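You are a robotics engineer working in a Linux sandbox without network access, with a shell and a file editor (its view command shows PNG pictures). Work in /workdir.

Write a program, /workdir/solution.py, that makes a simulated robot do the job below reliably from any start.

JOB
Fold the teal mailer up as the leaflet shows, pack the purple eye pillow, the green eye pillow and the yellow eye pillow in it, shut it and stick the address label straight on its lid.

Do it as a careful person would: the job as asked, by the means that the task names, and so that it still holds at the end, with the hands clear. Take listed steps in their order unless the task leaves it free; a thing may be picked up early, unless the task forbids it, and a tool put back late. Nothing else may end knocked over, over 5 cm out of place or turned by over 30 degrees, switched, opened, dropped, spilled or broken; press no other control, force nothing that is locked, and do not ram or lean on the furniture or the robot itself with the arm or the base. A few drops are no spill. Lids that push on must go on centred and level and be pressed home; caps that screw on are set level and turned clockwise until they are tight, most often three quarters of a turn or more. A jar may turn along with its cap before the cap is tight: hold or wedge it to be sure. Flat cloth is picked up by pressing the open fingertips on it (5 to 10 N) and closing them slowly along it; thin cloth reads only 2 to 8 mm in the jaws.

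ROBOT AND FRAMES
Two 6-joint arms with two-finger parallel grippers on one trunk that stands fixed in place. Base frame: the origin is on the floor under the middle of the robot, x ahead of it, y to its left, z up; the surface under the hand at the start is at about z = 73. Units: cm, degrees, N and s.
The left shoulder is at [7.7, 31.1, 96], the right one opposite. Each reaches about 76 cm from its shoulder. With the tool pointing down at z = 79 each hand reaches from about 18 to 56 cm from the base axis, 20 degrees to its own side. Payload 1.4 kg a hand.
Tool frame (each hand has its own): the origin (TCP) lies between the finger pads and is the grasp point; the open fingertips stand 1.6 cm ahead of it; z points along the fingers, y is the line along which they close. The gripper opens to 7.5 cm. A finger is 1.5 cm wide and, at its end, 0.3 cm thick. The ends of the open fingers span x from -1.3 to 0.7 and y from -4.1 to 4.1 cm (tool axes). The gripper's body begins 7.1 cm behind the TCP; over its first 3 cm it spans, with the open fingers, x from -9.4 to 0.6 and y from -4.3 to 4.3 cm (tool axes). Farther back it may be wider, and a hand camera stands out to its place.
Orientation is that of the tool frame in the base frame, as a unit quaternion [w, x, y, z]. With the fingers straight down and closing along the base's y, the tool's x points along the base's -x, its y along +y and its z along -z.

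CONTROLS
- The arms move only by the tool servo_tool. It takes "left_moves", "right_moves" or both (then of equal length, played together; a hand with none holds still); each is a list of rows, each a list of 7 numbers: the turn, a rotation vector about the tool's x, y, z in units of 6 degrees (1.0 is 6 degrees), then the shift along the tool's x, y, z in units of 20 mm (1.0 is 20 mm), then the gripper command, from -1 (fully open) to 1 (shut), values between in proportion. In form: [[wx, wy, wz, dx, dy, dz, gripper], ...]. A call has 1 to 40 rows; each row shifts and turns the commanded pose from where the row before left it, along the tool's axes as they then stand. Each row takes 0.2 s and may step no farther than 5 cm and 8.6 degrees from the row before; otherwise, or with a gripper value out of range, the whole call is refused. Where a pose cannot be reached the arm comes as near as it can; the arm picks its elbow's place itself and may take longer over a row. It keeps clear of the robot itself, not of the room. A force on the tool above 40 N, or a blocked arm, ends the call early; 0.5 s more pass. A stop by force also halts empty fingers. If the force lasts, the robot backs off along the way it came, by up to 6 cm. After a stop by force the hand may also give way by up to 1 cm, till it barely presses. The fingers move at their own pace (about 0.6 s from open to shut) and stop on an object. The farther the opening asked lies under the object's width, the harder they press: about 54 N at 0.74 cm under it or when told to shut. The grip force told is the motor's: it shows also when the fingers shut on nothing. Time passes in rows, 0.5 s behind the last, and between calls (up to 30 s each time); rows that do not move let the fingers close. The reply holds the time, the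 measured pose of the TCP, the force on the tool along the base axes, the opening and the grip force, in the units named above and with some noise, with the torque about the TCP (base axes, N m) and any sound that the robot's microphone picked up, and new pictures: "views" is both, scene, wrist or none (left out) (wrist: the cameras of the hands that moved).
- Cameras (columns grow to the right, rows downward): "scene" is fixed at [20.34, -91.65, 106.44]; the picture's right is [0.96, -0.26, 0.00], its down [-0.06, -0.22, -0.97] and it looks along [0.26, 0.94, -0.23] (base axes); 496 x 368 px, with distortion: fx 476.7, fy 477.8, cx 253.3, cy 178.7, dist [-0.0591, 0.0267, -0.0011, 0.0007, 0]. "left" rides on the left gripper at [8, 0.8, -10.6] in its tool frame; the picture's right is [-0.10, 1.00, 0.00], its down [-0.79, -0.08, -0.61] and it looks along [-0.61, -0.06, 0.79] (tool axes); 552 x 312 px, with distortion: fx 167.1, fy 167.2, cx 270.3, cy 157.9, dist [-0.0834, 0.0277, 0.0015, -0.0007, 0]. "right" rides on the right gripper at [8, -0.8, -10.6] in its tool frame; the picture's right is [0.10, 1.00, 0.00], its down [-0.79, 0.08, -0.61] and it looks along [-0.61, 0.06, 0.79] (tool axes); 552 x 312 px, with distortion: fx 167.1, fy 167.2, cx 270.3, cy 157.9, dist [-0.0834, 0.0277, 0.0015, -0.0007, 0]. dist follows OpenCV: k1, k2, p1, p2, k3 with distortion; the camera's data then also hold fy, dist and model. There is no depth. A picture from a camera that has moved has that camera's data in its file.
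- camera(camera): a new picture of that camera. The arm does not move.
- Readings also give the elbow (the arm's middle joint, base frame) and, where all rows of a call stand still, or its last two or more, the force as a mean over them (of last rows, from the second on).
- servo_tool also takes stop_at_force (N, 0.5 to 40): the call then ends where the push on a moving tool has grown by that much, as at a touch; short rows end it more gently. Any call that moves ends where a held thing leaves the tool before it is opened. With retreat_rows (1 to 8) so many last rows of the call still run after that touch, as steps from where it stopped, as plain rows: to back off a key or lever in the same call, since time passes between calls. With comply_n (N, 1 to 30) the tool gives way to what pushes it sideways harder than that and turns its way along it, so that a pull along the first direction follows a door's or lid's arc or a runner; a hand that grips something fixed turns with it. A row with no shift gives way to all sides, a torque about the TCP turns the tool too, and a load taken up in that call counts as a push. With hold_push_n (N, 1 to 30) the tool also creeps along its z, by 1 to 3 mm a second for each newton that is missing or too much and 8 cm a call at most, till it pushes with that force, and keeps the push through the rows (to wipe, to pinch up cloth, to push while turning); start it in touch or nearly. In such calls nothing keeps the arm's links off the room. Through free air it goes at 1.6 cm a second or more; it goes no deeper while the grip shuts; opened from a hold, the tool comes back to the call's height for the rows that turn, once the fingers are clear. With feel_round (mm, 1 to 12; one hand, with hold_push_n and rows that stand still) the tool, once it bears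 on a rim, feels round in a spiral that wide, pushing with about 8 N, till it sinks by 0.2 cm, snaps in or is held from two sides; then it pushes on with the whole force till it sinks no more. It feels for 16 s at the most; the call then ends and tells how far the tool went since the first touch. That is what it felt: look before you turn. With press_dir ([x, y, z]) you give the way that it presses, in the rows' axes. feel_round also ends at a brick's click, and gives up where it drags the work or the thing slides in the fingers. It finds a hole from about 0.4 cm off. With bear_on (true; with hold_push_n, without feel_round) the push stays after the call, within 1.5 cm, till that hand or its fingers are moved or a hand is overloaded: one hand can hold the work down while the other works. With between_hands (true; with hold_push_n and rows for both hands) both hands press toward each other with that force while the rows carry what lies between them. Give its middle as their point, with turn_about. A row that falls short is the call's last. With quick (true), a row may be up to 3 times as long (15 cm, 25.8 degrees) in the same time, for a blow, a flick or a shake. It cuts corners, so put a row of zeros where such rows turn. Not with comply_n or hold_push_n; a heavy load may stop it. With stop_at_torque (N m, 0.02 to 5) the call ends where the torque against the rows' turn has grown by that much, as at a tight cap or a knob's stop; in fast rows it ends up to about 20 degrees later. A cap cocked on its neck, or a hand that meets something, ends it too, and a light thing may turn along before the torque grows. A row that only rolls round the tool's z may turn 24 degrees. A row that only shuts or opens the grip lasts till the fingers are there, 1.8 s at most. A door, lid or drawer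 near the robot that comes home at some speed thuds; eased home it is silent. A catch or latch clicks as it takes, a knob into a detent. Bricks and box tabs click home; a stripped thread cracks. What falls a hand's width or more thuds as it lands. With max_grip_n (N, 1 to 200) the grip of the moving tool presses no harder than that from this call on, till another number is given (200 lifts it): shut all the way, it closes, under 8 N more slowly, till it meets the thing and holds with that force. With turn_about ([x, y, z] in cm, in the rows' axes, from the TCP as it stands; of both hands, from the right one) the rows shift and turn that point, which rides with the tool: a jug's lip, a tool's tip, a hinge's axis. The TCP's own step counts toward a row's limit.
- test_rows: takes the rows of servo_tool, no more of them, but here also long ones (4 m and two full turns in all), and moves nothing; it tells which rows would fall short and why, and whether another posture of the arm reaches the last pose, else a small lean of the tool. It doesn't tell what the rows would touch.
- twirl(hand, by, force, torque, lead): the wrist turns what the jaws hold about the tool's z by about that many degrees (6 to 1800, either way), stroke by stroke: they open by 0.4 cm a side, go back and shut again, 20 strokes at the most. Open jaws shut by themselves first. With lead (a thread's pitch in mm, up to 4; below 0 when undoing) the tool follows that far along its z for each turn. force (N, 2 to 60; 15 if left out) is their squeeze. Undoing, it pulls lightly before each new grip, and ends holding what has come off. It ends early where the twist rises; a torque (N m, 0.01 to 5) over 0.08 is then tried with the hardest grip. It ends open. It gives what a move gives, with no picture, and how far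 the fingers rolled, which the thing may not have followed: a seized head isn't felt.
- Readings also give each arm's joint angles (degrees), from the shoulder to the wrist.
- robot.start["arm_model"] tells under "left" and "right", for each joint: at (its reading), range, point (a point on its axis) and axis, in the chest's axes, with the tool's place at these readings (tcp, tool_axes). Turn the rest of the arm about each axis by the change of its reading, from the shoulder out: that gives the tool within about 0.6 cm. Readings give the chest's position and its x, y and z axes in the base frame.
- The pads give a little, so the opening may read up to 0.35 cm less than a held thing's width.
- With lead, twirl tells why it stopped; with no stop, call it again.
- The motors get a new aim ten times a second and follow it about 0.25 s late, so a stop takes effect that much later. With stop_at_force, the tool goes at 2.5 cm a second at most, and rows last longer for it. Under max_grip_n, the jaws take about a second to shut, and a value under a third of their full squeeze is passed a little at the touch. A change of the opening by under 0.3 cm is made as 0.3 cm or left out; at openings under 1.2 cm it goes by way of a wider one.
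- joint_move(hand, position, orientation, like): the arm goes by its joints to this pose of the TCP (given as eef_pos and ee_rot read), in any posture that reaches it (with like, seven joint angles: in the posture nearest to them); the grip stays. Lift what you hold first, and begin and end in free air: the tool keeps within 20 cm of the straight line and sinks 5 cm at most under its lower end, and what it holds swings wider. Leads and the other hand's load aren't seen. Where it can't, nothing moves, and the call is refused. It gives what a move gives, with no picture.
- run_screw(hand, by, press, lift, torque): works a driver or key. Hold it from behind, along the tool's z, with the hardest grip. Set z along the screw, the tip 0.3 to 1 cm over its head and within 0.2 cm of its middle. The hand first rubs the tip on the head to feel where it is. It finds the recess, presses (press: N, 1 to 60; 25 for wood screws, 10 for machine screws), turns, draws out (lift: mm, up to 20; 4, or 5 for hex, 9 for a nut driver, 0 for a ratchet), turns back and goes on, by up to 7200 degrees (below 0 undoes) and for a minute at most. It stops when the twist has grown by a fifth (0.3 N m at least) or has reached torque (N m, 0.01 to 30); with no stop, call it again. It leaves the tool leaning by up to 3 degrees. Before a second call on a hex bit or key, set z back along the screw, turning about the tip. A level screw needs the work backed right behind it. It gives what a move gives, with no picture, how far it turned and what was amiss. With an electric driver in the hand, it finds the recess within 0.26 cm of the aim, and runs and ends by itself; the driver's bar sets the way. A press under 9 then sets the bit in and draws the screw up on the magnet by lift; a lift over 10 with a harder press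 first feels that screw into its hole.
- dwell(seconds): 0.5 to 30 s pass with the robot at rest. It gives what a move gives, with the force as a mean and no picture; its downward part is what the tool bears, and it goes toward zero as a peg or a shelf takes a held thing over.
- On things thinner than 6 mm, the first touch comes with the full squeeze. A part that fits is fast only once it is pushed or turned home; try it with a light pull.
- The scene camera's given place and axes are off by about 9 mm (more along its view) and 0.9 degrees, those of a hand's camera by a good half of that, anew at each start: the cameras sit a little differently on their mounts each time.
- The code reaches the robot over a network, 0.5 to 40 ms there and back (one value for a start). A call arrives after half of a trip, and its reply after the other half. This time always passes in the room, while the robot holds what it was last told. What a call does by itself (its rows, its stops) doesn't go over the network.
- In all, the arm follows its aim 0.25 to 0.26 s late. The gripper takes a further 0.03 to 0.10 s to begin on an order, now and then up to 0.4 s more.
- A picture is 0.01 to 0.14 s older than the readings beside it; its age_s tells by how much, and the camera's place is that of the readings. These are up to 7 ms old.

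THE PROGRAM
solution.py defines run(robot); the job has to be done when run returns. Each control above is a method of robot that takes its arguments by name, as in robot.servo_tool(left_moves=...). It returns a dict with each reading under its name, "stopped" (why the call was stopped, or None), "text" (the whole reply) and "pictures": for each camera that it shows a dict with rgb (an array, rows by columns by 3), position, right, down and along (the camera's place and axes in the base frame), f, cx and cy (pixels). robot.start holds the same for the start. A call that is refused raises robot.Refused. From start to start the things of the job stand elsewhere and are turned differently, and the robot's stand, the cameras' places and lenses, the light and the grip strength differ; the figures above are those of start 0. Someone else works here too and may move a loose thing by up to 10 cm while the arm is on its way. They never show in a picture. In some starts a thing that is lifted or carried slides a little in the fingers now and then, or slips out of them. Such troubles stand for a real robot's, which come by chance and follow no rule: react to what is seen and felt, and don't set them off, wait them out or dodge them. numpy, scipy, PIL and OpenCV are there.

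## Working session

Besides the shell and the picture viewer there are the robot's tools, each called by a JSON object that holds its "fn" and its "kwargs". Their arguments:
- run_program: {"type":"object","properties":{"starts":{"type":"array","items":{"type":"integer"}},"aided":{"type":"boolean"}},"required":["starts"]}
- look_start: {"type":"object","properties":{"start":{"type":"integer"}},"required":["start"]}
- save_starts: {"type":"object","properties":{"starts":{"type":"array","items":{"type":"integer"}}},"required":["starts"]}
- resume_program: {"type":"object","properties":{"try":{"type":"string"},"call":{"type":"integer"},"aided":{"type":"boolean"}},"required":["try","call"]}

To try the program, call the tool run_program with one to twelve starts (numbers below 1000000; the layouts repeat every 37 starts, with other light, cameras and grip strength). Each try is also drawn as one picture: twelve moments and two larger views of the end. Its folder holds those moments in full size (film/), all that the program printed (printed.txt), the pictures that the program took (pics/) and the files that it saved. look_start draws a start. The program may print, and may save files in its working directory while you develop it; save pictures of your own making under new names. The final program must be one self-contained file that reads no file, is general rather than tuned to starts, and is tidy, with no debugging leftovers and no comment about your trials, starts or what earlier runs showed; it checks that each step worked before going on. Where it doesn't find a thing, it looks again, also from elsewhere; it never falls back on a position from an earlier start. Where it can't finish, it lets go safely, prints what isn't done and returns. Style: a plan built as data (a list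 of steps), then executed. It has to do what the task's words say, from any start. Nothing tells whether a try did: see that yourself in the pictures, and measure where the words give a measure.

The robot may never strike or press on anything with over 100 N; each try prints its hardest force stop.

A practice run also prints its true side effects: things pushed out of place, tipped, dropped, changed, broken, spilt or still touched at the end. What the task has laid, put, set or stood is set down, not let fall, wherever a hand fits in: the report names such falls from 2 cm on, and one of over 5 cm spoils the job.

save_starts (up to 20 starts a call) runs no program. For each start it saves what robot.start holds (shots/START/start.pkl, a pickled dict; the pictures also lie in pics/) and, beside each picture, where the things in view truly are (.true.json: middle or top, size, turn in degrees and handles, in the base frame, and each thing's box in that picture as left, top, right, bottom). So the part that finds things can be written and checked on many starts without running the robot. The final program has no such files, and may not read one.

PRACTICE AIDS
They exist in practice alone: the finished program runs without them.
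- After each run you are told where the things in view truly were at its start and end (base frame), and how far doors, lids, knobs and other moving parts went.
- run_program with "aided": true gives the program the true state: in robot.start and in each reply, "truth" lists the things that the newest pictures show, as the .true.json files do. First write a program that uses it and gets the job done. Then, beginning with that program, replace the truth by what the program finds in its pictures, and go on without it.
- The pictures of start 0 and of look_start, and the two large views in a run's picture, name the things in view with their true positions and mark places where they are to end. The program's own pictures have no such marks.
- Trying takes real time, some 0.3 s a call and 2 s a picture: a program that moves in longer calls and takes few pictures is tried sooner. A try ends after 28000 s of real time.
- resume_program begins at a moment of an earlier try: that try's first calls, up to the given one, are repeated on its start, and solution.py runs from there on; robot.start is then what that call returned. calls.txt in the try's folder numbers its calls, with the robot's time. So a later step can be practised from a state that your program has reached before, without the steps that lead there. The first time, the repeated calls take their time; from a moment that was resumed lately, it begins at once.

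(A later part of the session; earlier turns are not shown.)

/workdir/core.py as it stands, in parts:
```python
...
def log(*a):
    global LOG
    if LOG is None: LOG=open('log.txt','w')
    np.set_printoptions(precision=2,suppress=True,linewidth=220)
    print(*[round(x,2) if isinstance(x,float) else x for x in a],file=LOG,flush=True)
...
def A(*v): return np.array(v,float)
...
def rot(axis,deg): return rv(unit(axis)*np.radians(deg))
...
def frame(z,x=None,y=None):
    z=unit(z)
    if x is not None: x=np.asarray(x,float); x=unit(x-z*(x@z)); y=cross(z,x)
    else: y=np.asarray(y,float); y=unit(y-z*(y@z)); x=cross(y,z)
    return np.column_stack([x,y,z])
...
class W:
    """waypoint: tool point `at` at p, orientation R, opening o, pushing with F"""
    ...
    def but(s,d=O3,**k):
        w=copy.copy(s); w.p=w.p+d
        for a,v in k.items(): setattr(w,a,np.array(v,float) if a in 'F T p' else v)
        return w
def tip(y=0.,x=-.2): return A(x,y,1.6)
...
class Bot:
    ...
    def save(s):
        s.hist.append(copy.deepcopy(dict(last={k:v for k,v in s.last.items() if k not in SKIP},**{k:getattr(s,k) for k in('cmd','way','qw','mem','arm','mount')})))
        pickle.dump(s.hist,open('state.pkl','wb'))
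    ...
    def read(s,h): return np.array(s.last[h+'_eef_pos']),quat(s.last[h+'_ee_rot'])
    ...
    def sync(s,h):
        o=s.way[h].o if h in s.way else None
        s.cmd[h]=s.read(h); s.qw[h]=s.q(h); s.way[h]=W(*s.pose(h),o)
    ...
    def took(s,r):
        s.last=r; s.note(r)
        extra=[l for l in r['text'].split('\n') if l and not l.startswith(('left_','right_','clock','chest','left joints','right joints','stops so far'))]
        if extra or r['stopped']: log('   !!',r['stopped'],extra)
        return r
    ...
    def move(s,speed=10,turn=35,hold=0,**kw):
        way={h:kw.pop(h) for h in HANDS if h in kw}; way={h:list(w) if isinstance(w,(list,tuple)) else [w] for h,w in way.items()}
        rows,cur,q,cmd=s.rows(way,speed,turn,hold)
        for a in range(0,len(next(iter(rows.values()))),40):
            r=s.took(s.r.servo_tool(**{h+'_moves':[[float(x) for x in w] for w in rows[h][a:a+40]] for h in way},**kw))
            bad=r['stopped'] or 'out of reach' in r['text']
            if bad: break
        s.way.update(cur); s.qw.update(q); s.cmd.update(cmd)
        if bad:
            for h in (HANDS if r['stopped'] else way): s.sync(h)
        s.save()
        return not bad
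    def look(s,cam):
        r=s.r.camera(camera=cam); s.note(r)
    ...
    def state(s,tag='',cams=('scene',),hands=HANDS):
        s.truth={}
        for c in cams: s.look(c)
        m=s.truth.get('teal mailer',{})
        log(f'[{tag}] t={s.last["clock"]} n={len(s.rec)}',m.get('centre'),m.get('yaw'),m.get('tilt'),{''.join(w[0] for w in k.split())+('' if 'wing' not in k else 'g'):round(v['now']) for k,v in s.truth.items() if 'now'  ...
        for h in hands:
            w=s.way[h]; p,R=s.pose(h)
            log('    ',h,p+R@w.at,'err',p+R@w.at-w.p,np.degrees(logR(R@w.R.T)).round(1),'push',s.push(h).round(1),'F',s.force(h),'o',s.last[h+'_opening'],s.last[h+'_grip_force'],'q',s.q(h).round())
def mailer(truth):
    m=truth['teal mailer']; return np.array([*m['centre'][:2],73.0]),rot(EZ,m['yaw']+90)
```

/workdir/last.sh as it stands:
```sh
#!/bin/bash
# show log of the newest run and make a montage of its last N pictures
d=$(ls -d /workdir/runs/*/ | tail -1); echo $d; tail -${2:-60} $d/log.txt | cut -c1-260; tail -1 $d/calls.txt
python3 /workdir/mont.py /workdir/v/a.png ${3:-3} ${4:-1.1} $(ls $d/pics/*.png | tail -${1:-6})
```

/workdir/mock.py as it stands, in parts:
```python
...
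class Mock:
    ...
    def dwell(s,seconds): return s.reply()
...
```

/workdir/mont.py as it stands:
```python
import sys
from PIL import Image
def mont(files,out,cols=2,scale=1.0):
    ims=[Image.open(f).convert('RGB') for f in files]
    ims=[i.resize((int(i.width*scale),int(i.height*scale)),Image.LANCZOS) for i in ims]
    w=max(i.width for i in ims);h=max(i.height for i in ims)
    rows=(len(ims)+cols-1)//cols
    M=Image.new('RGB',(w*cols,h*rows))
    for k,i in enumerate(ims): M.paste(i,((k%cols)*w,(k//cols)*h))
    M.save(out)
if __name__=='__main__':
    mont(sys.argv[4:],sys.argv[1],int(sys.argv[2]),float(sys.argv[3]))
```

```bash
cd /workdir; ./last.sh 16 60 4 0.7
```

```text
/workdir/runs/017_start30/
resumed True
[before] t=26.0 n=1 [36.3, -0.6, 73.2] -88.0 0 {'fw': 5}
[press] t=29.9 n=1 None None None {}
     right [29.92 -4.2  72.92] err [-0.69 -0.4  -0.33] [-0.2  1.8 -0.1] push [  0.5   0.  -15.3] F [-0.1 -0.9 13.5] o 7.5 0.0 q [ 58.  38. 112.  29.  92. -38.]
[pinch] t=31.8 n=2 [36.1, -0.6, 73.2] -88.0 0 {'fw': 5}
     right [30.1  -4.11 72.91] err [-0.69 -0.32 -0.34] [-0.3  1.4  0.1] push [  0.5  -0.1 -15.3] F [ 0.2  1.  14.2] o 6.28 10.3 q [ 58.  38. 112.  29.  93. -38.]
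[turn 10] t=33.3 n=3 [36.1, -0.6, 73.2] -88.0 0 {'fw': 13}
     right [29.6  -4.14 72.93] err [ 0.11 -0.01  0.02] [-0.3 -1.3  0.1] push [  0.    0.  -16.1] F [-1.5 -0.1 13. ] o 6.28 9.5 q [ 55.  40. 106.  37.  87. -41.]
[turn 20] t=34.9 n=4 [36.1, -0.6, 73.1] -88.0 0 {'fw': 23}
     right [29.65 -4.19 72.9 ] err [ 0.16 -0.05 -0.  ] [-0.1 -1.8  0.2] push [ -0.    0.1 -16.1] F [-1.4  0.3 13.9] o 6.21 6.5 q [ 51.  45.  97.  48.  80. -46.]
[turn 30] t=36.9 n=5 [36.1, -0.6, 73.1] -88.0 0 {'fw': 33}
     right [29.67 -4.15 72.86] err [ 0.18 -0.01 -0.05] [-0.3 -1.4  0.4] push [ -0.1   0.1 -16. ] F [-2.5 -0.3 16.1] o 6.14 5.6 q [ 48.  53.  85.  62.  74. -51.]
[turn 42] t=38.5 n=6 [36.1, -0.6, 73.1] -88.0 0 {'fw': 45}
     right [29.74 -4.13 72.74] err [ 0.25  0.   -0.16] [-0.1 -1.8  0.7] push [ -0.1   0.1 -15.7] F [-1.4  0.2 15.6] o 6.14 6.1 q [ 44.  63.  68.  78.  68. -58.]
[open] t=40.6 n=8 [36.1, -0.6, 73.2] -88.0 0 {'fw': 17}
     right [29.39 -4.19 73.03] err [-0.1  -0.05  0.12] [-0.2 -0.   0.2] push [ 0.1  0.  -3.3] F [0.2 0.1 2.9] o 7.5 0.1 q [ 45.  63.  69.  80.  66. -58.]
[before] t=42.1 n=9 [36.1, -0.6, 73.2] -88.0 0 {'fw': 17}
[press] t=46.0 n=9 None None None {}
     right [29.58 -4.1  72.91] err [-0.83 -0.3  -0.34] [-0.3  1.8  0.1] push [  0.8  -0.2 -15.5] F [-0.6 -0.9 15.1] o 7.5 0.1 q [ 58.  37. 113.  29.  92. -37.]
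[close 6.5] t=47.1 n=10 [36.0, -0.6, 73.2] -88.0 0 {'fw': 17}
     right [29.45 -4.1  72.92] err [-0.95 -0.3  -0.33] [-0.4  1.6  0.1] push [  1.1  -0.2 -15.8] F [-0.6  0.2 13.7] o 6.6 0.0 q [ 58.  38. 112.  29.  93. -38.]
[close 5.5] t=48.8 n=11 [35.9, -0.6, 73.2] -88.0 0 {'fw': 18}
     right [29.19 -4.17 72.91] err [-1.21 -0.37 -0.34] [-0.6  1.5  0.1] push [  1.6  -0.3 -16.1] F [-2.6  0.6 16.5] o 6.0 10.2 q [ 58.  38. 111.  30.  93. -38.]
[close 4.5] t=49.9 n=12 [35.9, -0.6, 73.2] -88.0 0 {'fw': 19}
     right [28.73 -4.2  72.9 ] err [-1.67 -0.4  -0.35] [-1.2  2.5  0.3] push [  2.2  -0.6 -16.6] F [-3.   0.2 15.6] o 6.0 10.6 q [ 57.  39. 110.  31.  92. -38.]
[close 3.5] t=51.0 n=13 [35.9, -0.6, 73.2] -88.0 0 {'fw': 20}
     right [28.26 -4.22 72.96] err [-2.15 -0.42 -0.29] [-1.2  3.3  0.3] push [  3.   -0.8 -17.4] F [-3.6  1.3 15.8] o 6.0 9.9 q [ 57.  39. 109.  32.  92. -39.]
[close 2.5] t=52.2 n=14 [35.9, -0.6, 73.2] -88.0 0 {'fw': 21}
     right [27.82 -4.25 72.98] err [-2.59 -0.45 -0.27] [-1.4  4.3  0.2] push [  3.5  -1.  -17.7] F [-4.7  0.3 16.4] o 5.98 9.6 q [ 57.  39. 108.  34.  91. -39.]
[close 1.5] t=53.3 n=15 [35.9, -0.6, 73.2] -88.0 0 {'fw': 22}
     right [27.38 -4.3  73.05] err [-3.03 -0.5  -0.2 ] [-1.4  5.3  0.2] push [  4.   -1.1 -18.2] F [-5.4  0.2 17.3] o 5.98 9.8 q [ 56.  40. 108.  35.  90. -40.]
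   !! stopped in row 7 (right hand): the held thing left the tool; the commanded pose is now the measured one ['stopped in row 7 (right hand): the held thing left the tool; the commanded pose is now the measured one']
[away] t=57.4 n=17 [37.8, -0.7, 73.2] -88.0 0 {'fw': 18}
     left [25.05 34.98 94.9 ] err [0. 0. 0.] [0. 0. 0.] push [0. 0. 0.] F [0.2 0.4 0.2] o 7.5 0.1 q [-14.  -9. 119.  68.  91. -11.]
     right [27.81 -4.67 83.8 ] err [-0.13 -0.04 -0.45] [-0.2  0.1  0.2] push [-0.1  0.1  2.3] F [ 0.   0.1 -0.9] o 3.01 0.0 q [ 55.  29. 101.  51.  92. -41.]
68 57.4 s camera
```

View /workdir/v/a.png

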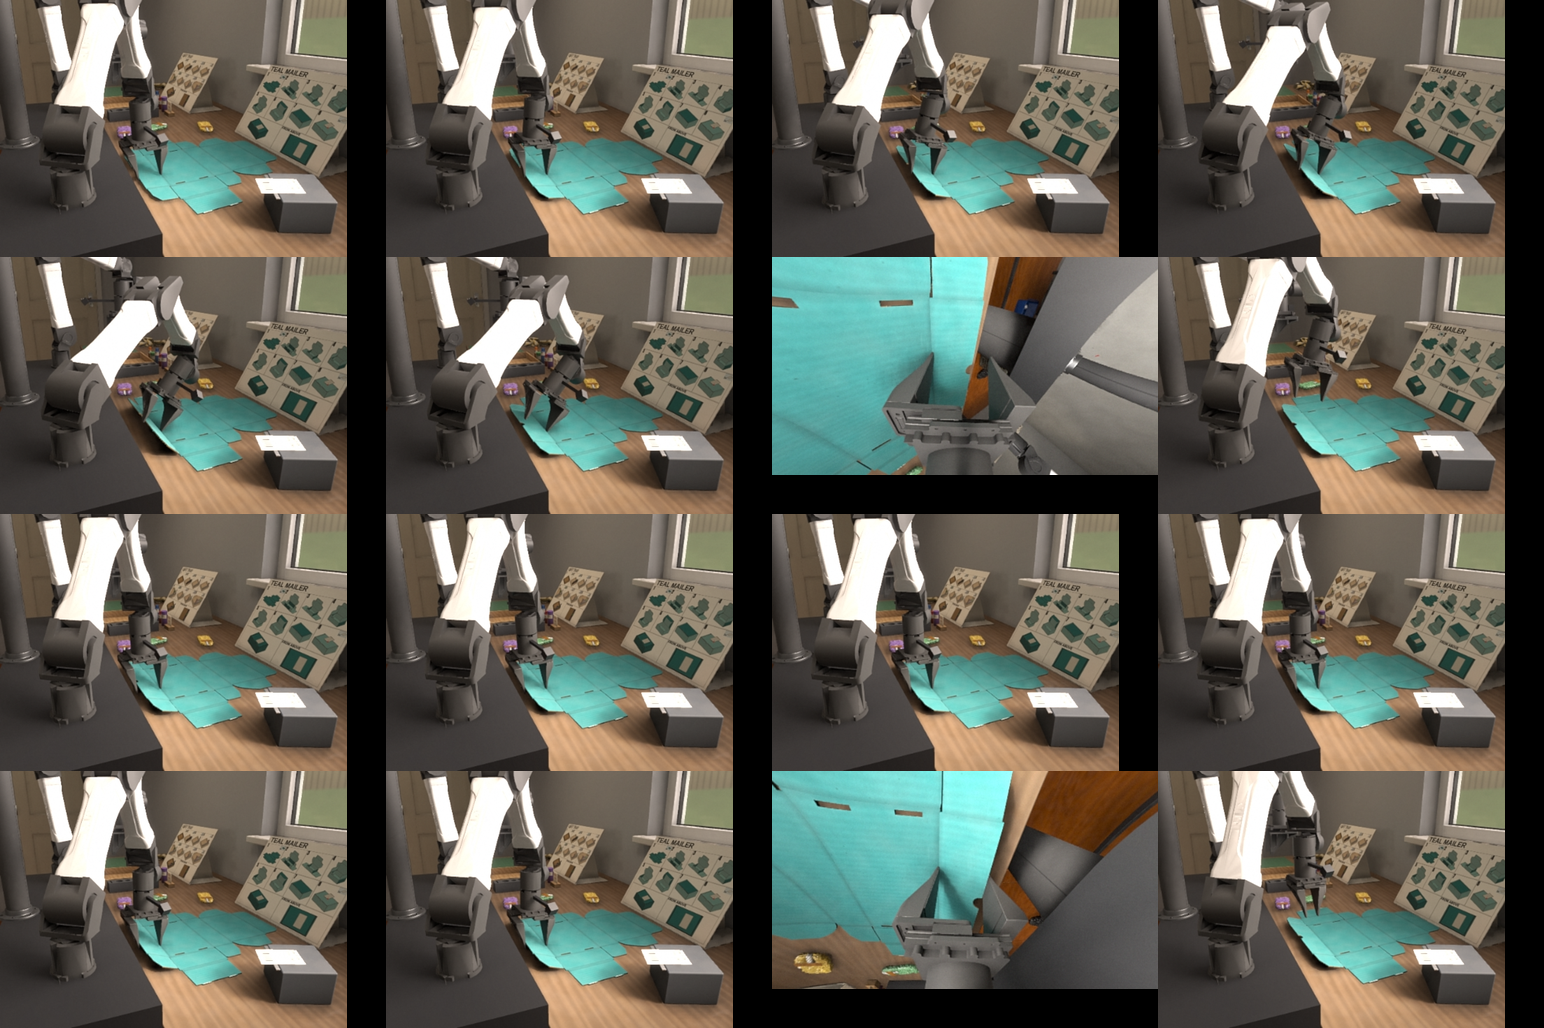

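```bash
cd /workdir; cat > solution.py <<'E'
import sys; sys.path.insert(0,'/workdir')
from flat import *
def run(robot):
    b=Bot(robot); h='right'; b.sync(h)
    b.state('before',hands=[]); c,M=mailer(b.truth); U,V,Z=M.T; P=lambda u,v,z=0:c+M@A(u,v,z)
    R0=frame(-Z,x=-V); T=tip()
    b.move(right=W(P(-15,-7,6),rot(V,-35)@R0,0,T))
    RL=rot(U,-20)@frame(-Z,x=-U); w=W(P(3,7,0),RL,0,T)
    b.move(left=[w.but(d=10*Z),w.but(d=Z)],speed=15); b.move(left=[w,w.but(F=-20*Z)],speed=4)
    def arc(a,f=0,r=4.8):
        s,k=np.sin(np.radians(a)),np.cos(np.radians(a))
        return W(P(-6.65-r*k,-7,.15+r*s),rot(V,np.interp(a,[20,90,170],[-35,-20,-5]))@R0,0,T,f*(s*U+k*Z))
    b.move(right=[W(P(-15,-7,.6),rot(V,-35)@R0,0,T),arc(6,0,6.5)],speed=5); b.state('under')
    lo=10
    for top in (60,90,120,150,172):
        b.move(right=[arc(a,2.5) for a in range(lo,top+1,10)],speed=6,hold=1); b.state(f'arc {top}',hands=[h])
        if top==120:
            b.took(robot.dwell(seconds=10)); b.state('held',hands=[h])
        lo=int(top*.3/10)*10
        b.move(right=[arc(a) for a in range(top,lo-1,-10)],speed=8,hold=1); b.state(f'back {top}',hands=[h])
    b.took(robot.dwell(seconds=20)); b.state('waited',('scene','right'))
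E
python3 mock.py 30 017_start30 68
```

```text
dry run: 14 calls 37 s
```

{"fn": "resume_program", "kwargs": {"try": "017_start30", "call": 68, "aided": true}}

```text
start 30: the program ran to its end; ended at 120 s after 31 calls; force stops 0; side effects: order box is still touched; picture: runs/018_start30/film.png
truly, at the start (base frame, cm): teal mailer middle [36.7, -0.6, 73.1], turned -88.0 degrees; eye pillow middle [27.8, 32.5, 73.9], turned 168.0 degrees; teal mailer inside top [37.1, -0.6, 73.3], turned -88.0 degrees; eye pillow middle [40.8, 34.3, 73.9], turned -74.0 degrees; eye pillow middle [60.6, 27.5, 73.9], turned 162.0 degrees; address label middle [46.6, -32.0, 80.5], turned -115.0 degrees; foam insert middle [36.7, 53.5, 75.3], turned -89.0 degrees; teal mailer front wall middle [26.8, -1.0, 73.1], turned to 0.0 degrees (shut 90.0, open 0.0); teal mailer right front ear middle [27.5, -14.5, 73.1], turned to -0.0 degrees (shut 90.0, open 0.0); gift tray middle [36.7, 72.0, 75.1], turned -90.0 degrees; teal mailer right outer wall middle [37.3, -14.7, 73.1], turned to 0.0 degrees (shut 90.0, open 0.0); teal mailer left front ear middle [26.3, 12.4, 73.1], turned to -0.0 degrees (shut 90.0, open 0.0); teal mailer right wall top middle [37.4, -18.3, 73.1], turned to 0.0 degrees (shut 90.0, open 0.0); teal mailer left outer wall middle [36.1, 13.5, 73.1], turned to 0.0 degrees (shut 90.0, open 0.0); teal mailer back wall middle [46.6, -0.2, 73.1], turned to -0.0 degrees (shut 90.0, open 0.0); teal mailer right inner wall middle [37.6, -21.8, 73.1], turned to 0.0 degrees (shut 90.0, open 0.0)
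truly, at the end (base frame, cm): teal mailer middle [37.8, -0.7, 73.1], turned -88.0 degrees; eye pillow middle [27.8, 32.5, 73.9], turned 168.0 degrees; teal mailer inside top [38.2, -0.7, 73.3], turned -88.0 degrees; eye pillow middle [40.8, 34.3, 73.9], turned -74.0 degrees; eye pillow middle [60.6, 27.5, 73.9], turned 162.0 degrees; address label middle [46.6, -32.0, 80.5], turned -115.0 degrees; teal mailer left outer wall middle [37.3, 13.4, 73.2], turned to 0.0 degrees (shut 90.0, open 0.0); teal mailer right front ear middle [28.8, -14.6, 74.1], turned to -0.1 degrees (shut 90.0, open 0.0); teal mailer front wall middle [28.1, -1.1, 74.2], turned to 18.5 degrees (shut 90.0, open 0.0); teal mailer left back ear middle [47.0, 13.1, 73.2], turned to 0.0 degrees (shut 90.0, open 0.0); teal mailer left wall top middle [37.1, 16.9, 73.2], turned to -0.0 degrees (shut 90.0, open 0.0); teal mailer back wall middle [47.7, -0.3, 73.2], turned to 0.1 degrees (shut 90.0, open 0.0); teal mailer right outer wall middle [38.4, -14.8, 73.2], turned to 0.0 degrees (shut 90.0, open 0.0); teal mailer left front ear middle [27.7, 12.4, 74.1], turned to -0.1 degrees (shut 90.0, open 0.0); teal mailer left inner wall middle [37.0, 20.5, 73.2], turned to -0.0 degrees (shut 90.0, open 0.0); teal mailer right wall top middle [38.5, -18.4, 73.2], turned to 0.0 degrees (shut 90.0, open 0.0)
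truly, parts that move: teal mailer front wall turns from 90 (shut) to 0 (open) degrees: 0 at the start, 0 to 44.7 on the way, 18.5 at the end; teal mailer right front ear turns from 90 (shut) to 0 (open) degrees: -0 at the start, -0.1 to -0 on the way, -0.1 at the end; teal mailer right outer wall turns from 90 (shut) to 0 (open) degrees: 0 at the start, 0 to 0.1 on the way, 0 at the end; teal mailer left front ear turns from 90 (shut) to 0 (open) degrees: -0 at the start, -0.1 to -0 on the way, -0.1 at the end; teal mailer right wall top turns from 90 (shut) to 0 (open) degrees: 0 at the start, 0 to 0 on the way, 0 at the end; teal mailer left outer wall turns from 90 (shut) to 0 (open) degrees: 0 at the start, 0 to 0.1 on the way, 0 at the end; teal mailer back wall turns from 90 (shut) to 0 (open) degrees: -0 at the start, -0.1 to 0.1 on the way, 0.1 at the end; teal mailer right inner wall turns from 90 (shut) to 0 (open) degrees: 0 at the start, 0 to 0 on the way, 0 at the end
```

```bash
cd /workdir; ./last.sh 16 60 4 0.7
```

```text
/workdir/runs/018_start30/
resumed True
[before] t=57.4 n=1 [37.8, -0.7, 73.2] -88.0 0 {'fw': 18}
   !! None ["right hand out of reach, approached as far as the arm can: row 5 (row 5: the arm would meet the robot's body; short by 0.7 cm and 3.0 degrees)"]
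   !! None ["right hand out of reach, approached as far as the arm can: row 1 (row 1: the arm would meet the robot's body; short by 1.0 cm and 1.0 degrees)"]
[under] t=65.3 n=2 [37.8, -0.7, 73.1] -88.0 0 {'fw': 18}
     left [40.51  6.78 72.76] err [-0.05  0.38 -0.24] [ 1.  -0.  -0.1] push [ -0.2  -0.3 -19.6] F [ 0.8 -0.6 19.4] o 0.0 38.4 q [ 25.  46. 100.  23.  73.  31.]
     right [23.86 -7.55 81.38] err [0. 0. 0.] [0. 0. 0.] push [0. 0. 0.] F [-0.7  0.3 -0.6] o 0.0 43.0 q [ 70.  16. 133.  20. 116. -28.]
   !! None ["right hand out of reach, approached as far as the arm can: row 1 (row 1: the arm would meet the robot's body; short by 1.0 cm and 2.0 degrees)"]
[arc 60] t=66.0 n=3 [37.8, -0.7, 73.1] -88.0 0 {'fw': 18}
     right [23.86 -7.55 81.38] err [0. 0. 0.] [0. 0. 0.] push [0. 0. 0.] F [0.2 0.3 0.8] o 0.0 43.2 q [ 70.  16. 133.  20. 116. -28.]
   !! None ["right hand out of reach, approached as far as the arm can: row 8 (row 8: the arm would meet the robot's body; short by 0.7 cm and 2.0 degrees)"]
[back 60] t=68.2 n=4 [37.8, -0.7, 73.1] -88.0 0 {'fw': 18}
     right [26.28 -8.08 76.86] err [0. 0. 0.] [0. 0. 0.] push [0. 0. 0.] F [ 0.8 -0.2  0.7] o 0.0 42.6 q [ 68.  25. 138.   0. 122. -31.]
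   !! None ["right hand out of reach, approached as far as the arm can: row 1 (row 1: the arm would meet the robot's body; short by 0.4 cm and 2.0 degrees)"]
[arc 90] t=68.9 n=5 [37.8, -0.7, 73.1] -88.0 0 {'fw': 18}
     right [26.28 -8.08 76.86] err [0. 0. 0.] [0. 0. 0.] push [0. 0. 0.] F [ 0.5 -0.3 -0.1] o 0.0 42.9 q [ 68.  25. 138.   0. 122. -31.]
   !! None ["right hand out of reach, approached as far as the arm can: row 11 (row 11: the arm would meet the robot's body; short by 0.7 cm and 2.0 degrees)"]
[back 90] t=71.7 n=6 [37.8, -0.7, 73.1] -88.0 0 {'fw': 18}
     right [26.33 -8.26 76.74] err [0. 0. 0.] [0. 0. 0.] push [0. 0. 0.] F [-0.5  0.1  1.3] o 0.0 43.3 q [ 68.  25. 139.  -1. 122. -32.]
   !! None ["right hand out of reach, approached as far as the arm can: row 1 (row 1: the arm would meet the robot's body; short by 0.4 cm and 4.0 degrees)"]
[arc 120] t=72.4 n=7 [37.8, -0.7, 73.1] -88.0 0 {'fw': 18}
     right [26.33 -8.27 76.74] err [0. 0. 0.] [0. 0. 0.] push [0. 0. 0.] F [-0.3  0.3  0.4] o 0.0 43.3 q [ 68.  25. 139.  -1. 122. -32.]
[held] t=83.0 n=8 [37.8, -0.7, 73.1] -88.0 0 {'fw': 18}
     right [26.31 -8.28 76.73] err [-0.02 -0.01 -0.01] [-0.  0. -0.] push [ 0.1  0.  -0. ] F [ 0.1 -0.1  0.8] o 0.0 43.1 q [ 68.  25. 139.  -1. 122. -32.]
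[back 120] t=86.5 n=9 [37.8, -0.7, 73.1] -88.0 0 {'fw': 18}
     right [27.25 -8.13 75.51] err [ 0.   -0.06 -0.04] [ 0.   0.1 -0.1] push [-0.3  0.1  0.4] F [ 0.1 -0.5  0.4] o 0.0 43.2 q [ 68.  25. 138.   0. 121. -32.]
[arc 150] t=89.8 n=10 [37.8, -0.7, 73.1] -88.0 0 {'fw': 18}
     right [35.86 -7.8  75.45] err [ 0.31 -0.02 -0.1 ] [ 0.2 -1.2 -0.3] push [ 0.3  0.2 -1. ] F [-1.1  0.5 -0.9] o 0.0 43.3 q [ 46.  35. 110.  27.  98. -50.]
[back 150] t=93.0 n=11 [37.8, -0.7, 73.1] -88.0 0 {'fw': 18}
     right [27.65 -8.22 76.25] err [-0.07 -0.16  0.01] [-0.1 -0.  -0.2] push [ 0.5  0.2 -0.6] F [ 0.3  0.9 -0.1] o 0.0 43.1 q [ 66.  23. 137.   4. 119. -33.]
[arc 172] t=96.5 n=12 [37.8, -0.7, 73.1] -88.0 0 {'fw': 18}
     right [35.93 -7.96 73.56] err [-0.2  -0.19 -0.42] [-0.1 -0.1 -0.6] push [ 0.   0.2 -0.3] F [-0.9 -1.   0.8] o 0.0 42.8 q [ 44.  40. 105.  30.  95. -51.]
[back 172] t=99.9 n=13 [37.8, -0.7, 73.1] -88.0 0 {'fw': 18}
     right [28.46 -8.19 76.97] err [ 0.02 -0.16  0.03] [-0.2 -0.  -0.5] push [ 0.   0.2 -0.3] F [-0.1  1.  -0.1] o 0.0 42.9 q [ 63.  22. 134.   8. 116. -35.]
[waited] t=120.4 n=15 [37.8, -0.7, 73.1] -88.0 0 {'fw': 18}
     left [40.42  6.7  72.79] err [-0.14  0.3  -0.21] [ 1.  -0.  -0.1] push [ -0.   -0.2 -19.6] F [ 0.8 -0.5 19.4] o 0.0 38.5 q [ 25.  46. 100.  23.  74.  31.]
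     right [28.41 -8.19 76.94] err [-0.03 -0.16  0.  ] [-0.1  0.1 -0.4] push [ 0.2  0.2 -0.2] F [-0.4  0.6  0.6] o 0.0 42.8 q [ 63.  22. 135.   8. 116. -35.]
99 120.4 s camera
```

View /workdir/v/a.png

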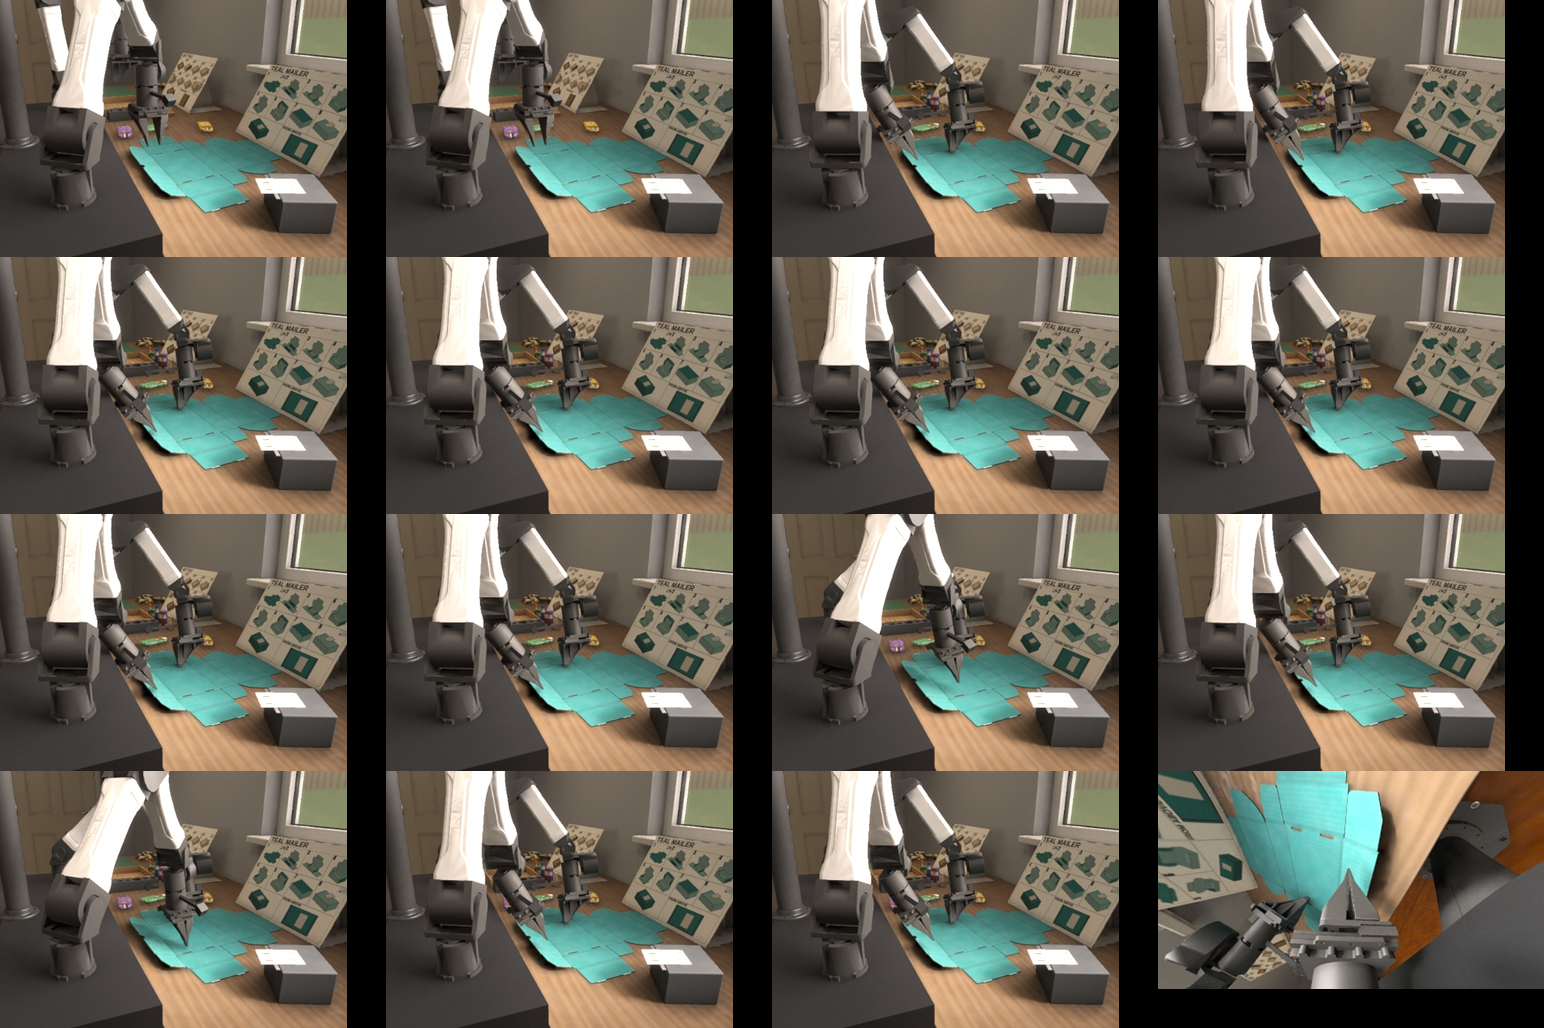

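```bash
cd /workdir; python3 - <<'E'
s=open('core.py').read()
s=s.replace("        s.save()\n        return not bad","        s.save()\n        if 'out of reach' in r['text']: raise RuntimeError('fell short')\n        return not bad")
open('core.py','w').write(s)
s=open('solution.py').read()
s=s.replace('-35','-15').replace('[-15,-20,-5]','[-15,-15,-5]').replace("for top in (60,90,120,150,172)","for top in (90,120,150,172)").replace("seconds=10","seconds=5").replace("seconds=20","seconds=10")
s=s.replace("    R0=frame","    r=robot.test_rows(right_moves=[[0,0,0,0,2,0,0],[0,0,0,0,2,0,0],[0,0,0,0,2,0,0],[0,0,0,0,4,0,0],[0,0,0,0,-10,0,0],[0,0,0,-30,0,0,0],[0,0,0,30,0,0,0]]); log(r)\n    R0=frame")
open('solution.py','w').write(s)
E
```

```text
(no output)
```

{"fn": "resume_program", "kwargs": {"try": "017_start30", "call": 68, "aided": true}}

```text
start 30: the program crashed; ended at 65 s after 6 calls; force stops 0; side effects: order box is still touched; picture: runs/019_start30/film.png
truly, at the start (base frame, cm): teal mailer middle [36.7, -0.6, 73.1], turned -88.0 degrees; eye pillow middle [27.8, 32.5, 73.9], turned 168.0 degrees; teal mailer inside top [37.1, -0.6, 73.3], turned -88.0 degrees; eye pillow middle [40.8, 34.3, 73.9], turned -74.0 degrees; eye pillow middle [60.6, 27.5, 73.9], turned 162.0 degrees; address label middle [46.6, -32.0, 80.5], turned -115.0 degrees; foam insert middle [36.7, 53.5, 75.3], turned -89.0 degrees; teal mailer front wall middle [26.8, -1.0, 73.1], turned to 0.0 degrees (shut 90.0, open 0.0); teal mailer right front ear middle [27.5, -14.5, 73.1], turned to -0.0 degrees (shut 90.0, open 0.0); gift tray middle [36.7, 72.0, 75.1], turned -90.0 degrees; teal mailer right outer wall middle [37.3, -14.7, 73.1], turned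 to 0.0 degrees (shut 90.0, open 0.0); teal mailer left front ear middle [26.3, 12.4, 73.1], turned to -0.0 degrees (shut 90.0, open 0.0); teal mailer right wall top middle [37.4, -18.3, 73.1], turned to 0.0 degrees (shut 90.0, open 0.0); teal mailer left outer wall middle [36.1, 13.5, 73.1], turned to 0.0 degrees (shut 90.0, open 0.0); teal mailer back wall middle [46.6, -0.2, 73.1], turned to -0.0 degrees (shut 90.0, open 0.0); teal mailer right inner wall middle [37.6, -21.8, 73.1], turned to 0.0 degrees (shut 90.0, open 0.0)
truly, at the end (base frame, cm): teal mailer middle [37.8, -0.7, 73.1], turned -88.0 degrees; eye pillow middle [27.8, 32.5, 73.9], turned 168.0 degrees; teal mailer inside top [38.2, -0.7, 73.3], turned -88.0 degrees; eye pillow middle [40.8, 34.3, 73.9], turned -74.0 degrees; eye pillow middle [60.6, 27.5, 73.9], turned 162.0 degrees; address label middle [46.6, -32.0, 80.5], turned -115.0 degrees; teal mailer left outer wall middle [37.3, 13.4, 73.1], turned to 0.0 degrees (shut 90.0, open 0.0); teal mailer left back ear middle [47.1, 13.1, 73.2], turned to 0.0 degrees (shut 90.0, open 0.0); teal mailer left wall top middle [37.1, 16.9, 73.2], turned to -0.0 degrees (shut 90.0, open 0.0); teal mailer right front ear middle [28.8, -14.6, 74.1], turned to -0.1 degrees (shut 90.0, open 0.0); teal mailer back wall middle [47.7, -0.3, 73.2], turned to 0.1 degrees (shut 90.0, open 0.0); teal mailer front wall middle [28.1, -1.1, 74.2], turned to 18.5 degrees (shut 90.0, open 0.0); teal mailer left front ear middle [27.7, 12.4, 74.1], turned to -0.1 degrees (shut 90.0, open 0.0); teal mailer left inner wall middle [37.0, 20.5, 73.2], turned to 0.0 degrees (shut 90.0, open 0.0); teal mailer left lid wing middle [57.1, 12.2, 73.2], turned to 0.0 degrees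 (shut 90.0, open 0.0); teal mailer right outer wall middle [38.4, -14.8, 73.2], turned to 0.0 degrees (shut 90.0, open 0.0)
truly, parts that move: teal mailer front wall turns from 90 (shut) to 0 (open) degrees: 0 at the start, 0 to 18.5 on the way, 18.5 at the end; teal mailer right front ear turns from 90 (shut) to 0 (open) degrees: -0 at the start, -0.1 to -0 on the way, -0.1 at the end; teal mailer right outer wall turns from 90 (shut) to 0 (open) degrees: 0 at the start, 0 to 0 on the way, 0 at the end; teal mailer left front ear turns from 90 (shut) to 0 (open) degrees: -0 at the start, -0.1 to -0 on the way, -0.1 at the end; teal mailer right wall top turns from 90 (shut) to 0 (open) degrees: 0 at the start, 0 to 0 on the way, 0 at the end; teal mailer left outer wall turns from 90 (shut) to 0 (open) degrees: 0 at the start, 0 to 0 on the way, 0 at the end; teal mailer back wall turns from 90 (shut) to 0 (open) degrees: -0 at the start, -0 to 0.1 on the way, 0.1 at the end; teal mailer right inner wall turns from 90 (shut) to 0 (open) degrees: 0 at the start, 0 to 0 on the way, 0 at the end
Traceback (most recent call last):
  File "solution.py", line 14, in run
    b.move(right=[W(P(-15,-7,.6),rot(V,-15)@R0,0,T),arc(6,0,6.5)],speed=5); b.state('under')
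    ~~~~~~^^^^^^^^^^^^^^^^^^^^^^^^^^^^^^^^^^^^^^^^^^^^^^^^^^^^^^^^^^^^^^^^
  File "/workdir/core.py", line 144, in move
    if 'out of reach' in r['text']: raise RuntimeError('fell short')
                                    ^^^^^^^^^^^^^^^^^^^^^^^^^^^^^^^^
RuntimeError: fell short
```

```bash
cd /workdir; ./last.sh 12 60 4 0.7; sed -n 3p runs/019*/log.txt
```

```text
/workdir/runs/019_start30/
resumed True
[before] t=57.4 n=1 [37.8, -0.7, 73.2] -88.0 0 {'fw': 18}
{'stopped': None, 'text': "right hand would fall short: row 3, 4, 5, 6, 7 (row 3: the arm would meet the robot's body; short by 3.0 cm and 0.0 degrees; another posture of the arm reaches the last pose)", 'right hand would fall short': "row 3, 4, 5, 6, 7 (row 3
   !! None ["right hand out of reach, approached as far as the arm can: row 1 (row 1: the arm would meet the robot's body; short by 0.3 cm and 0.0 degrees)"]
74 65.2 s servo_tool
{'stopped': None, 'text': "right hand would fall short: row 3, 4, 5, 6, 7 (row 3: the arm would meet the robot's body; short by 3.0 cm and 0.0 degrees; another posture of the arm reaches the last pose)", 'right hand would fall short': "row 3, 4, 5, 6, 7 (row 3: the arm would meet the robot's body; short by 3.0 cm and 0.0 degrees; another posture of the arm reaches the last pose)", 'truth': [{'name': 'teal mailer', 'centre': [37.8, -0.7, 73.2], 'size': [21.6, 13.3, 0.3], 'yaw': -88.0, 'tilt': 0, 'foot_top_z': [73.0, 73.3]}, {'name': 'eye pillow', 'centre': [27.8, 32.5, 73.9], 'size': [5.4, 11.8, 1.8], 'yaw': 168.0, 'tilt': 0, 'foot_top_z': [73.0, 74.8]}, {'name': 'teal mailer inside', 'top': [38.2, -0.7, 73.3], 'size': [17.2, 10.6], 'yaw': -88.0}, {'name': 'eye pillow', 'centre': [40.8, 34.3, 73.9], 'size': [5.4, 11.8, 1.8], 'yaw': -74.0, 'tilt': 0, 'foot_top_z': [73.0, 74.8]},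 {'name': 'eye pillow', 'centre': [60.6, 27.5, 73.9], 'size': [5.4, 11.8, 1.8], 'yaw': 162.0, 'tilt': 0, 'foot_top_z': [73.0, 74.8]}, {'name': 'address label', 'centre': [46.6, -32.0, 80.5], 'size': [6.0, 9.0, 0.0], 'yaw': -115.0, 'tilt': 0, 'foot_top_z': [80.4, 80.6]}, {'name': 'teal mailer front wall', 'centre': [28.1, -1.1, 74.2], 'moves': 'turns', 'axis': [-0.04, 1.0, 0.0], 'pivot': [31.2, -1.0, 73.1], 'now': 18.5, 'shut_open': [90.0, 0.0]}, {'name': 'teal mailer right front ear', 'centre': [28.8, -14.6, 74.1], 'handles': [[29.2, -17.0, 74.0]], 'moves': 'turns', 'axis': [-0.95, -0.04, 0.32], 'pivot': [28.5, -11.6, 74.2], 'now': -0.1, 'shut_open': [90.0, 0.0]}, {'name': 'teal mailer right outer wall', 'centre': [38.4, -14.8, 73.2], 'moves': 'turns', 'axis': [-1.0, -0.04, 0.0], 'pivot': [38.3, -11.6, 73.2], 'now': 0.0, 'shut_open': [90.0, 0.0]}, {'name': 'teal mailer left front ear', 'centre': [27.7, 12.4, 74.1], 'handles': [[28.0, 14.8, 74.0]], 'moves': 'turns', 'axis': [0.95, 0.04, -0.32], 'pivot': [27.6, 9.4, 74.2], 'now': -0.1, 'shut_open': [90.0, 0.0]}, {'name': 'teal mailer right wall top', 'centre': [38.5, -18.4, 73.2], 'moves': 'turns', 'axis': [-1.0, -0.04, 0.0], 'pivot': [38.5, -18.0, 73.2], 'now': 0.0, 'shut_open': [90.0, 0.0]}, {'name': 'teal mailer right inner wall', 'centre': [38.7, -21.9, 73.2], 'handles': [[38.8, -24.4, 73.2]], 'moves': 'turns', 'axis': [-1.0, -0.04, 0.0], 'pivot': [38.6, -18.7, 73.2], 'now': 0.0, 'shut_open': [90.0, 0.0]}, {'name': 'teal mailer left outer wall', 'centre': [37.3, 13.4, 73.2], 'moves': 'turns', 'axis': [1.0, 0.04, 0.0], 'pivot': [37.4, 10.1, 73.2], 'now': 0.0, 'shut_open': [90.0, 0.0]}, {'name': 'teal mailer back wall', 'centre': [47.7, -0.3, 73.2], 'moves': 'turns', 'axis': [0.04, -1.0, 0.0], 'pivot': [44.5, -0.5, 73.2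], 'now': 0.1, 'shut_open': [90.0, 0.0]}, {'name': 'teal mailer right back ear', 'centre': [48.1, -13.8, 73.2], 'handles': [[47.8, -16.3, 73.2]], 'moves': 'turns', 'axis': [-1.0, -0.04, 0.0], 'pivot': [48.2, -10.8, 73.2], 'now': 0.0, 'shut_open': [90.0, 0.0]}, {'name': 'teal mailer left wall top', 'centre': [37.1, 16.9, 73.2], 'moves': 'turns', 'axis': [1.0, 0.04, 0.0], 'pivot': [37.1, 16.6, 73.2], 'now': -0.0, 'shut_open': [90.0, 0.0]}], 'pictures': {}}
```

View /workdir/v/a.png

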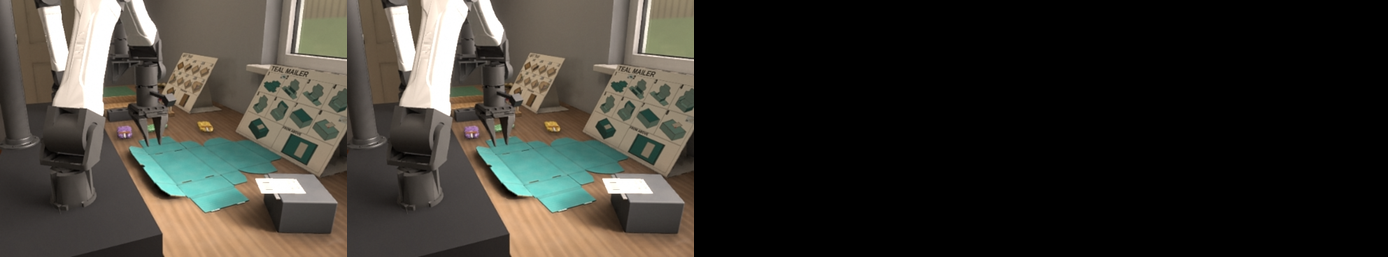

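```bash
cd /workdir; python3 - <<'E'
s=open('solution.py').read()
s='\n'.join(l for l in s.split('\n') if 'test_rows' not in l)
s=s.replace('rot(V,-15)','rot(V,-3)').replace('[20,90,170],[-15,-15,-5]','[20,60,170],[-3,-15,-5]').replace('P(-15,','P(-14.5,').replace("r=4.8","r=4.8").replace("arc(a,2.5) for a in range(lo","arc(a,2.5) for a in range(lo")
open('solution.py','w').write(s)
E
sed -i 's/cut -c1-260/cut -c1-230/' last.sh
```

```text
(no output)
```

{"fn": "resume_program", "kwargs": {"try": "017_start30", "call": 68, "aided": true}}

```text
start 30: the program ran to its end; ended at 107 s after 27 calls; force stops 0; side effects: order box is still touched; picture: runs/020_start30/film.png
truly, at the start (base frame, cm): teal mailer middle [36.7, -0.6, 73.1], turned -88.0 degrees; eye pillow middle [27.8, 32.5, 73.9], turned 168.0 degrees; teal mailer inside top [37.1, -0.6, 73.3], turned -88.0 degrees; eye pillow middle [40.8, 34.3, 73.9], turned -74.0 degrees; eye pillow middle [60.6, 27.5, 73.9], turned 162.0 degrees; address label middle [46.6, -32.0, 80.5], turned -115.0 degrees; foam insert middle [36.7, 53.5, 75.3], turned -89.0 degrees; teal mailer front wall middle [26.8, -1.0, 73.1], turned to 0.0 degrees (shut 90.0, open 0.0); teal mailer right front ear middle [27.5, -14.5, 73.1], turned to -0.0 degrees (shut 90.0, open 0.0); gift tray middle [36.7, 72.0, 75.1], turned -90.0 degrees; teal mailer right outer wall middle [37.3, -14.7, 73.1], turned to 0.0 degrees (shut 90.0, open 0.0); teal mailer left front ear middle [26.3, 12.4, 73.1], turned to -0.0 degrees (shut 90.0, open 0.0); teal mailer right wall top middle [37.4, -18.3, 73.1], turned to 0.0 degrees (shut 90.0, open 0.0); teal mailer left outer wall middle [36.1, 13.5, 73.1],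 turned to 0.0 degrees (shut 90.0, open 0.0); teal mailer back wall middle [46.6, -0.2, 73.1], turned to -0.0 degrees (shut 90.0, open 0.0); teal mailer right inner wall middle [37.6, -21.8, 73.1], turned to 0.0 degrees (shut 90.0, open 0.0)
truly, at the end (base frame, cm): teal mailer middle [38.2, -0.9, 73.1], turned -86.0 degrees; eye pillow middle [27.8, 32.5, 73.9], turned 168.0 degrees; teal mailer inside top [38.6, -0.9, 73.3], turned -86.0 degrees; eye pillow middle [40.8, 34.3, 73.9], turned -74.0 degrees; eye pillow middle [60.6, 27.5, 73.9], turned 162.0 degrees; address label middle [46.6, -32.0, 80.5], turned -115.0 degrees; teal mailer left outer wall middle [37.2, 13.2, 73.2], turned to 0.0 degrees (shut 90.0, open 0.0); teal mailer right front ear middle [31.7, -14.9, 76.2], turned to -3.8 degrees (shut 90.0, open 0.0); teal mailer front wall middle [30.9, -1.4, 76.3], turned to 78.3 degrees (shut 90.0, open 0.0); teal mailer left back ear middle [47.0, 13.3, 73.2], turned to 0.0 degrees (shut 90.0, open 0.0); teal mailer left wall top middle [36.9, 16.7, 73.2], turned to -0.0 degrees (shut 90.0, open 0.0); teal mailer back wall middle [48.1, -0.2, 73.1], turned to 0.0 degrees (shut 90.0, open 0.0); teal mailer left front ear middle [29.8, 12.0, 76.2], turned to -3.8 degrees (shut 90.0, open 0.0); teal mailer left inner wall middle [36.6, 20.3, 73.2], turned to -0.0 degrees (shut 90.0, open 0.0); teal mailer right outer wall middle [39.2, -15.0, 73.2], turned to 0.0 degrees (shut 90.0, open 0.0); teal mailer right wall top middle [39.5, -18.5, 73.2], turned to 0.0 degrees (shut 90.0, open 0.0)
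truly, parts that move: teal mailer front wall turns from 90 (shut) to 0 (open) degrees: 0 at the start, 0 to 142.6 on the way, 78.3 at the end; teal mailer right front ear turns from 90 (shut) to 0 (open) degrees: -0 at the start, -16 to -0 on the way, -3.8 at the end; teal mailer right outer wall turns from 90 (shut) to 0 (open) degrees: 0 at the start, 0 to 0 on the way, 0 at the end; teal mailer left front ear turns from 90 (shut) to 0 (open) degrees: -0 at the start, -16 to -0 on the way, -3.8 at the end; teal mailer right wall top turns from 90 (shut) to 0 (open) degrees: 0 at the start, 0 to 0 on the way, 0 at the end; teal mailer left outer wall turns from 90 (shut) to 0 (open) degrees: 0 at the start, 0 to 0 on the way, 0 at the end; teal mailer back wall turns from 90 (shut) to 0 (open) degrees: -0 at the start, -0 to 0.1 on the way, 0 at the end; teal mailer right inner wall turns from 90 (shut) to 0 (open) degrees: 0 at the start, 0 to 0 on the way, 0 at the end
```

```bash
cd /workdir; ./last.sh 12 60 4 0.7
```

```text
/workdir/runs/020_start30/
resumed True
[before] t=57.4 n=1 [37.8, -0.7, 73.2] -88.0 0 {'fw': 18}
[under] t=66.5 n=2 [37.8, -0.7, 73.1] -88.0 0 {'fw': 19}
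     left [40.43  6.72 72.78] err [-0.12  0.32 -0.22] [ 1.   0.2 -0.2] push [ -0.1  -0.2 -19.6] F [ 0.4 -0.3 18.2] o 0.0 38.2 q [25. 46. 99. 23. 73. 31.]
     right [25.05 -8.04 74.09] err [0.11 0.12 0.26] [ 0.6 -0.5 -0.2] push [ 0.3 -0.1 -2.1] F [-1.1  0.7 -0.4] o 0.09 0.1 q [ 57.  28. 125.  23.  94. -39.]
[arc 90] t=69.2 n=3 [38.2, -0.9, 73.1] -86.0 0 {'fw': 78}
     right [30.64 -8.35 78.46] err [-0.76 -0.42  0.51] [-0.7  1.2 -0.2] push [ 5.5  0.3 -5.4] F [-4.8 -1.1  2.9] o 0.07 0.1 q [ 52.  25. 119.  29. 101. -44.]
[back 90] t=71.5 n=4 [38.2, -0.9, 73.1] -86.0 0 {'fw': 30}
     right [26.19 -8.59 75.2 ] err [-0.7  -0.51  0.41] [-0.7  1.1 -0.2] push [ 1.8  0.3 -4.2] F [-3.2 -1.2  1.7] o 0.07 0.0 q [ 54.  28. 122.  29.  94. -41.]
[arc 120] t=74.5 n=5 [38.2, -0.9, 73.1] -86.0 0 {'fw': 112}
     right [33.91 -8.09 78.04] err [ 0.11 -0.25  0.74] [-0.2 -1.  -0.2] push [ 3.3  0.5 -5.7] F [-2.7 -0.3  3.6] o 0.07 0.1 q [ 48.  29. 113.  30.  99. -48.]
[held] t=80.0 n=6 [38.2, -0.9, 73.1] -86.0 0 {'fw': 112}
     right [33.92 -8.09 78.03] err [ 0.12 -0.25  0.73] [-0.2 -1.  -0.2] push [ 3.3  0.5 -5.6] F [-2.3 -1.2  3.3] o 0.07 0.1 q [ 48.  29. 113.  30.  99. -48.]
[back 120] t=82.7 n=7 [38.2, -0.9, 73.1] -86.0 0 {'fw': 64}
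     right [27.46 -7.87 75.89] err [0.22 0.2  0.34] [ 0.3 -1.   0. ] push [ 0.3 -0.2 -2.3] F [-0.6  0.4  0.2] o 0.09 0.1 q [ 55.  27. 122.  26.  97. -41.]
[arc 150] t=86.1 n=8 [38.2, -0.9, 73.1] -86.0 0 {'fw': 136, 'rfe': -3, 'lfe': -3}
     right [35.7  -7.32 76.72] err [0.15 0.46 1.17] [ 0.7 -1.1  0.1] push [ 3.3 -0.4 -8.7] F [-3.5  0.3  5.5] o 0.07 0.1 q [ 45.  34. 107.  31.  97. -50.]
[back 150] t=89.2 n=9 [38.2, -0.9, 73.1] -86.0 0 {'fw': 72, 'rfe': -1, 'lfe': -1}
     right [27.98 -7.9  76.61] err [0.26 0.15 0.38] [ 0.5 -0.8  0.1] push [ 0.3 -0.1 -2.4] F [-0.7  0.1  0.4] o 0.09 0.1 q [ 55.  25. 124.  24.  99. -41.]
[arc 172] t=92.8 n=10 [38.2, -0.9, 73.1] -86.0 0 {'fw': 143, 'rfe': -16, 'lfe': -16}
     right [36.14 -7.21 76.29] err [0.02 0.55 2.3 ] [ 0.5 -0.9 -0.4] push [  4.3  -0.6 -15.3] F [-2.8  0.4 11. ] o 0.09 0.0 q [ 44.  37. 104.  34.  95. -51.]
[back 172] t=96.1 n=11 [38.2, -0.9, 73.1] -86.0 0 {'rfe': -4, 'fw': 78, 'lfe': -4}
     right [28.73 -7.94 77.28] err [0.28 0.09 0.35] [ 0.4 -0.6  0. ] push [ 0.2  0.  -2. ] F [ 0.1 -0.6 -0.4] o 0.0 43.9 q [ 56.  24. 125.  23. 102. -40.]
[waited] t=106.6 n=13 [38.2, -0.9, 73.1] -86.0 0 {'rfe': -4, 'fw': 78, 'lfe': -4}
     left [40.55  6.65 72.77] err [-0.    0.25 -0.23] [0.9 0.1 0.3] push [ -0.2  -0.  -19.3] F [ 0.9  0.8 19. ] o 0.0 37.6 q [25. 46. 99. 23. 73. 31.]
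     right [28.73 -7.92 77.28] err [0.28 0.11 0.35] [ 0.4 -0.6  0. ] push [ 0.2  0.  -2. ] F [ 0.2 -0.3  0.3] o 0.0 42.8 q [ 56.  24. 124.  23. 102. -40.]
95 106.7 s camera
```

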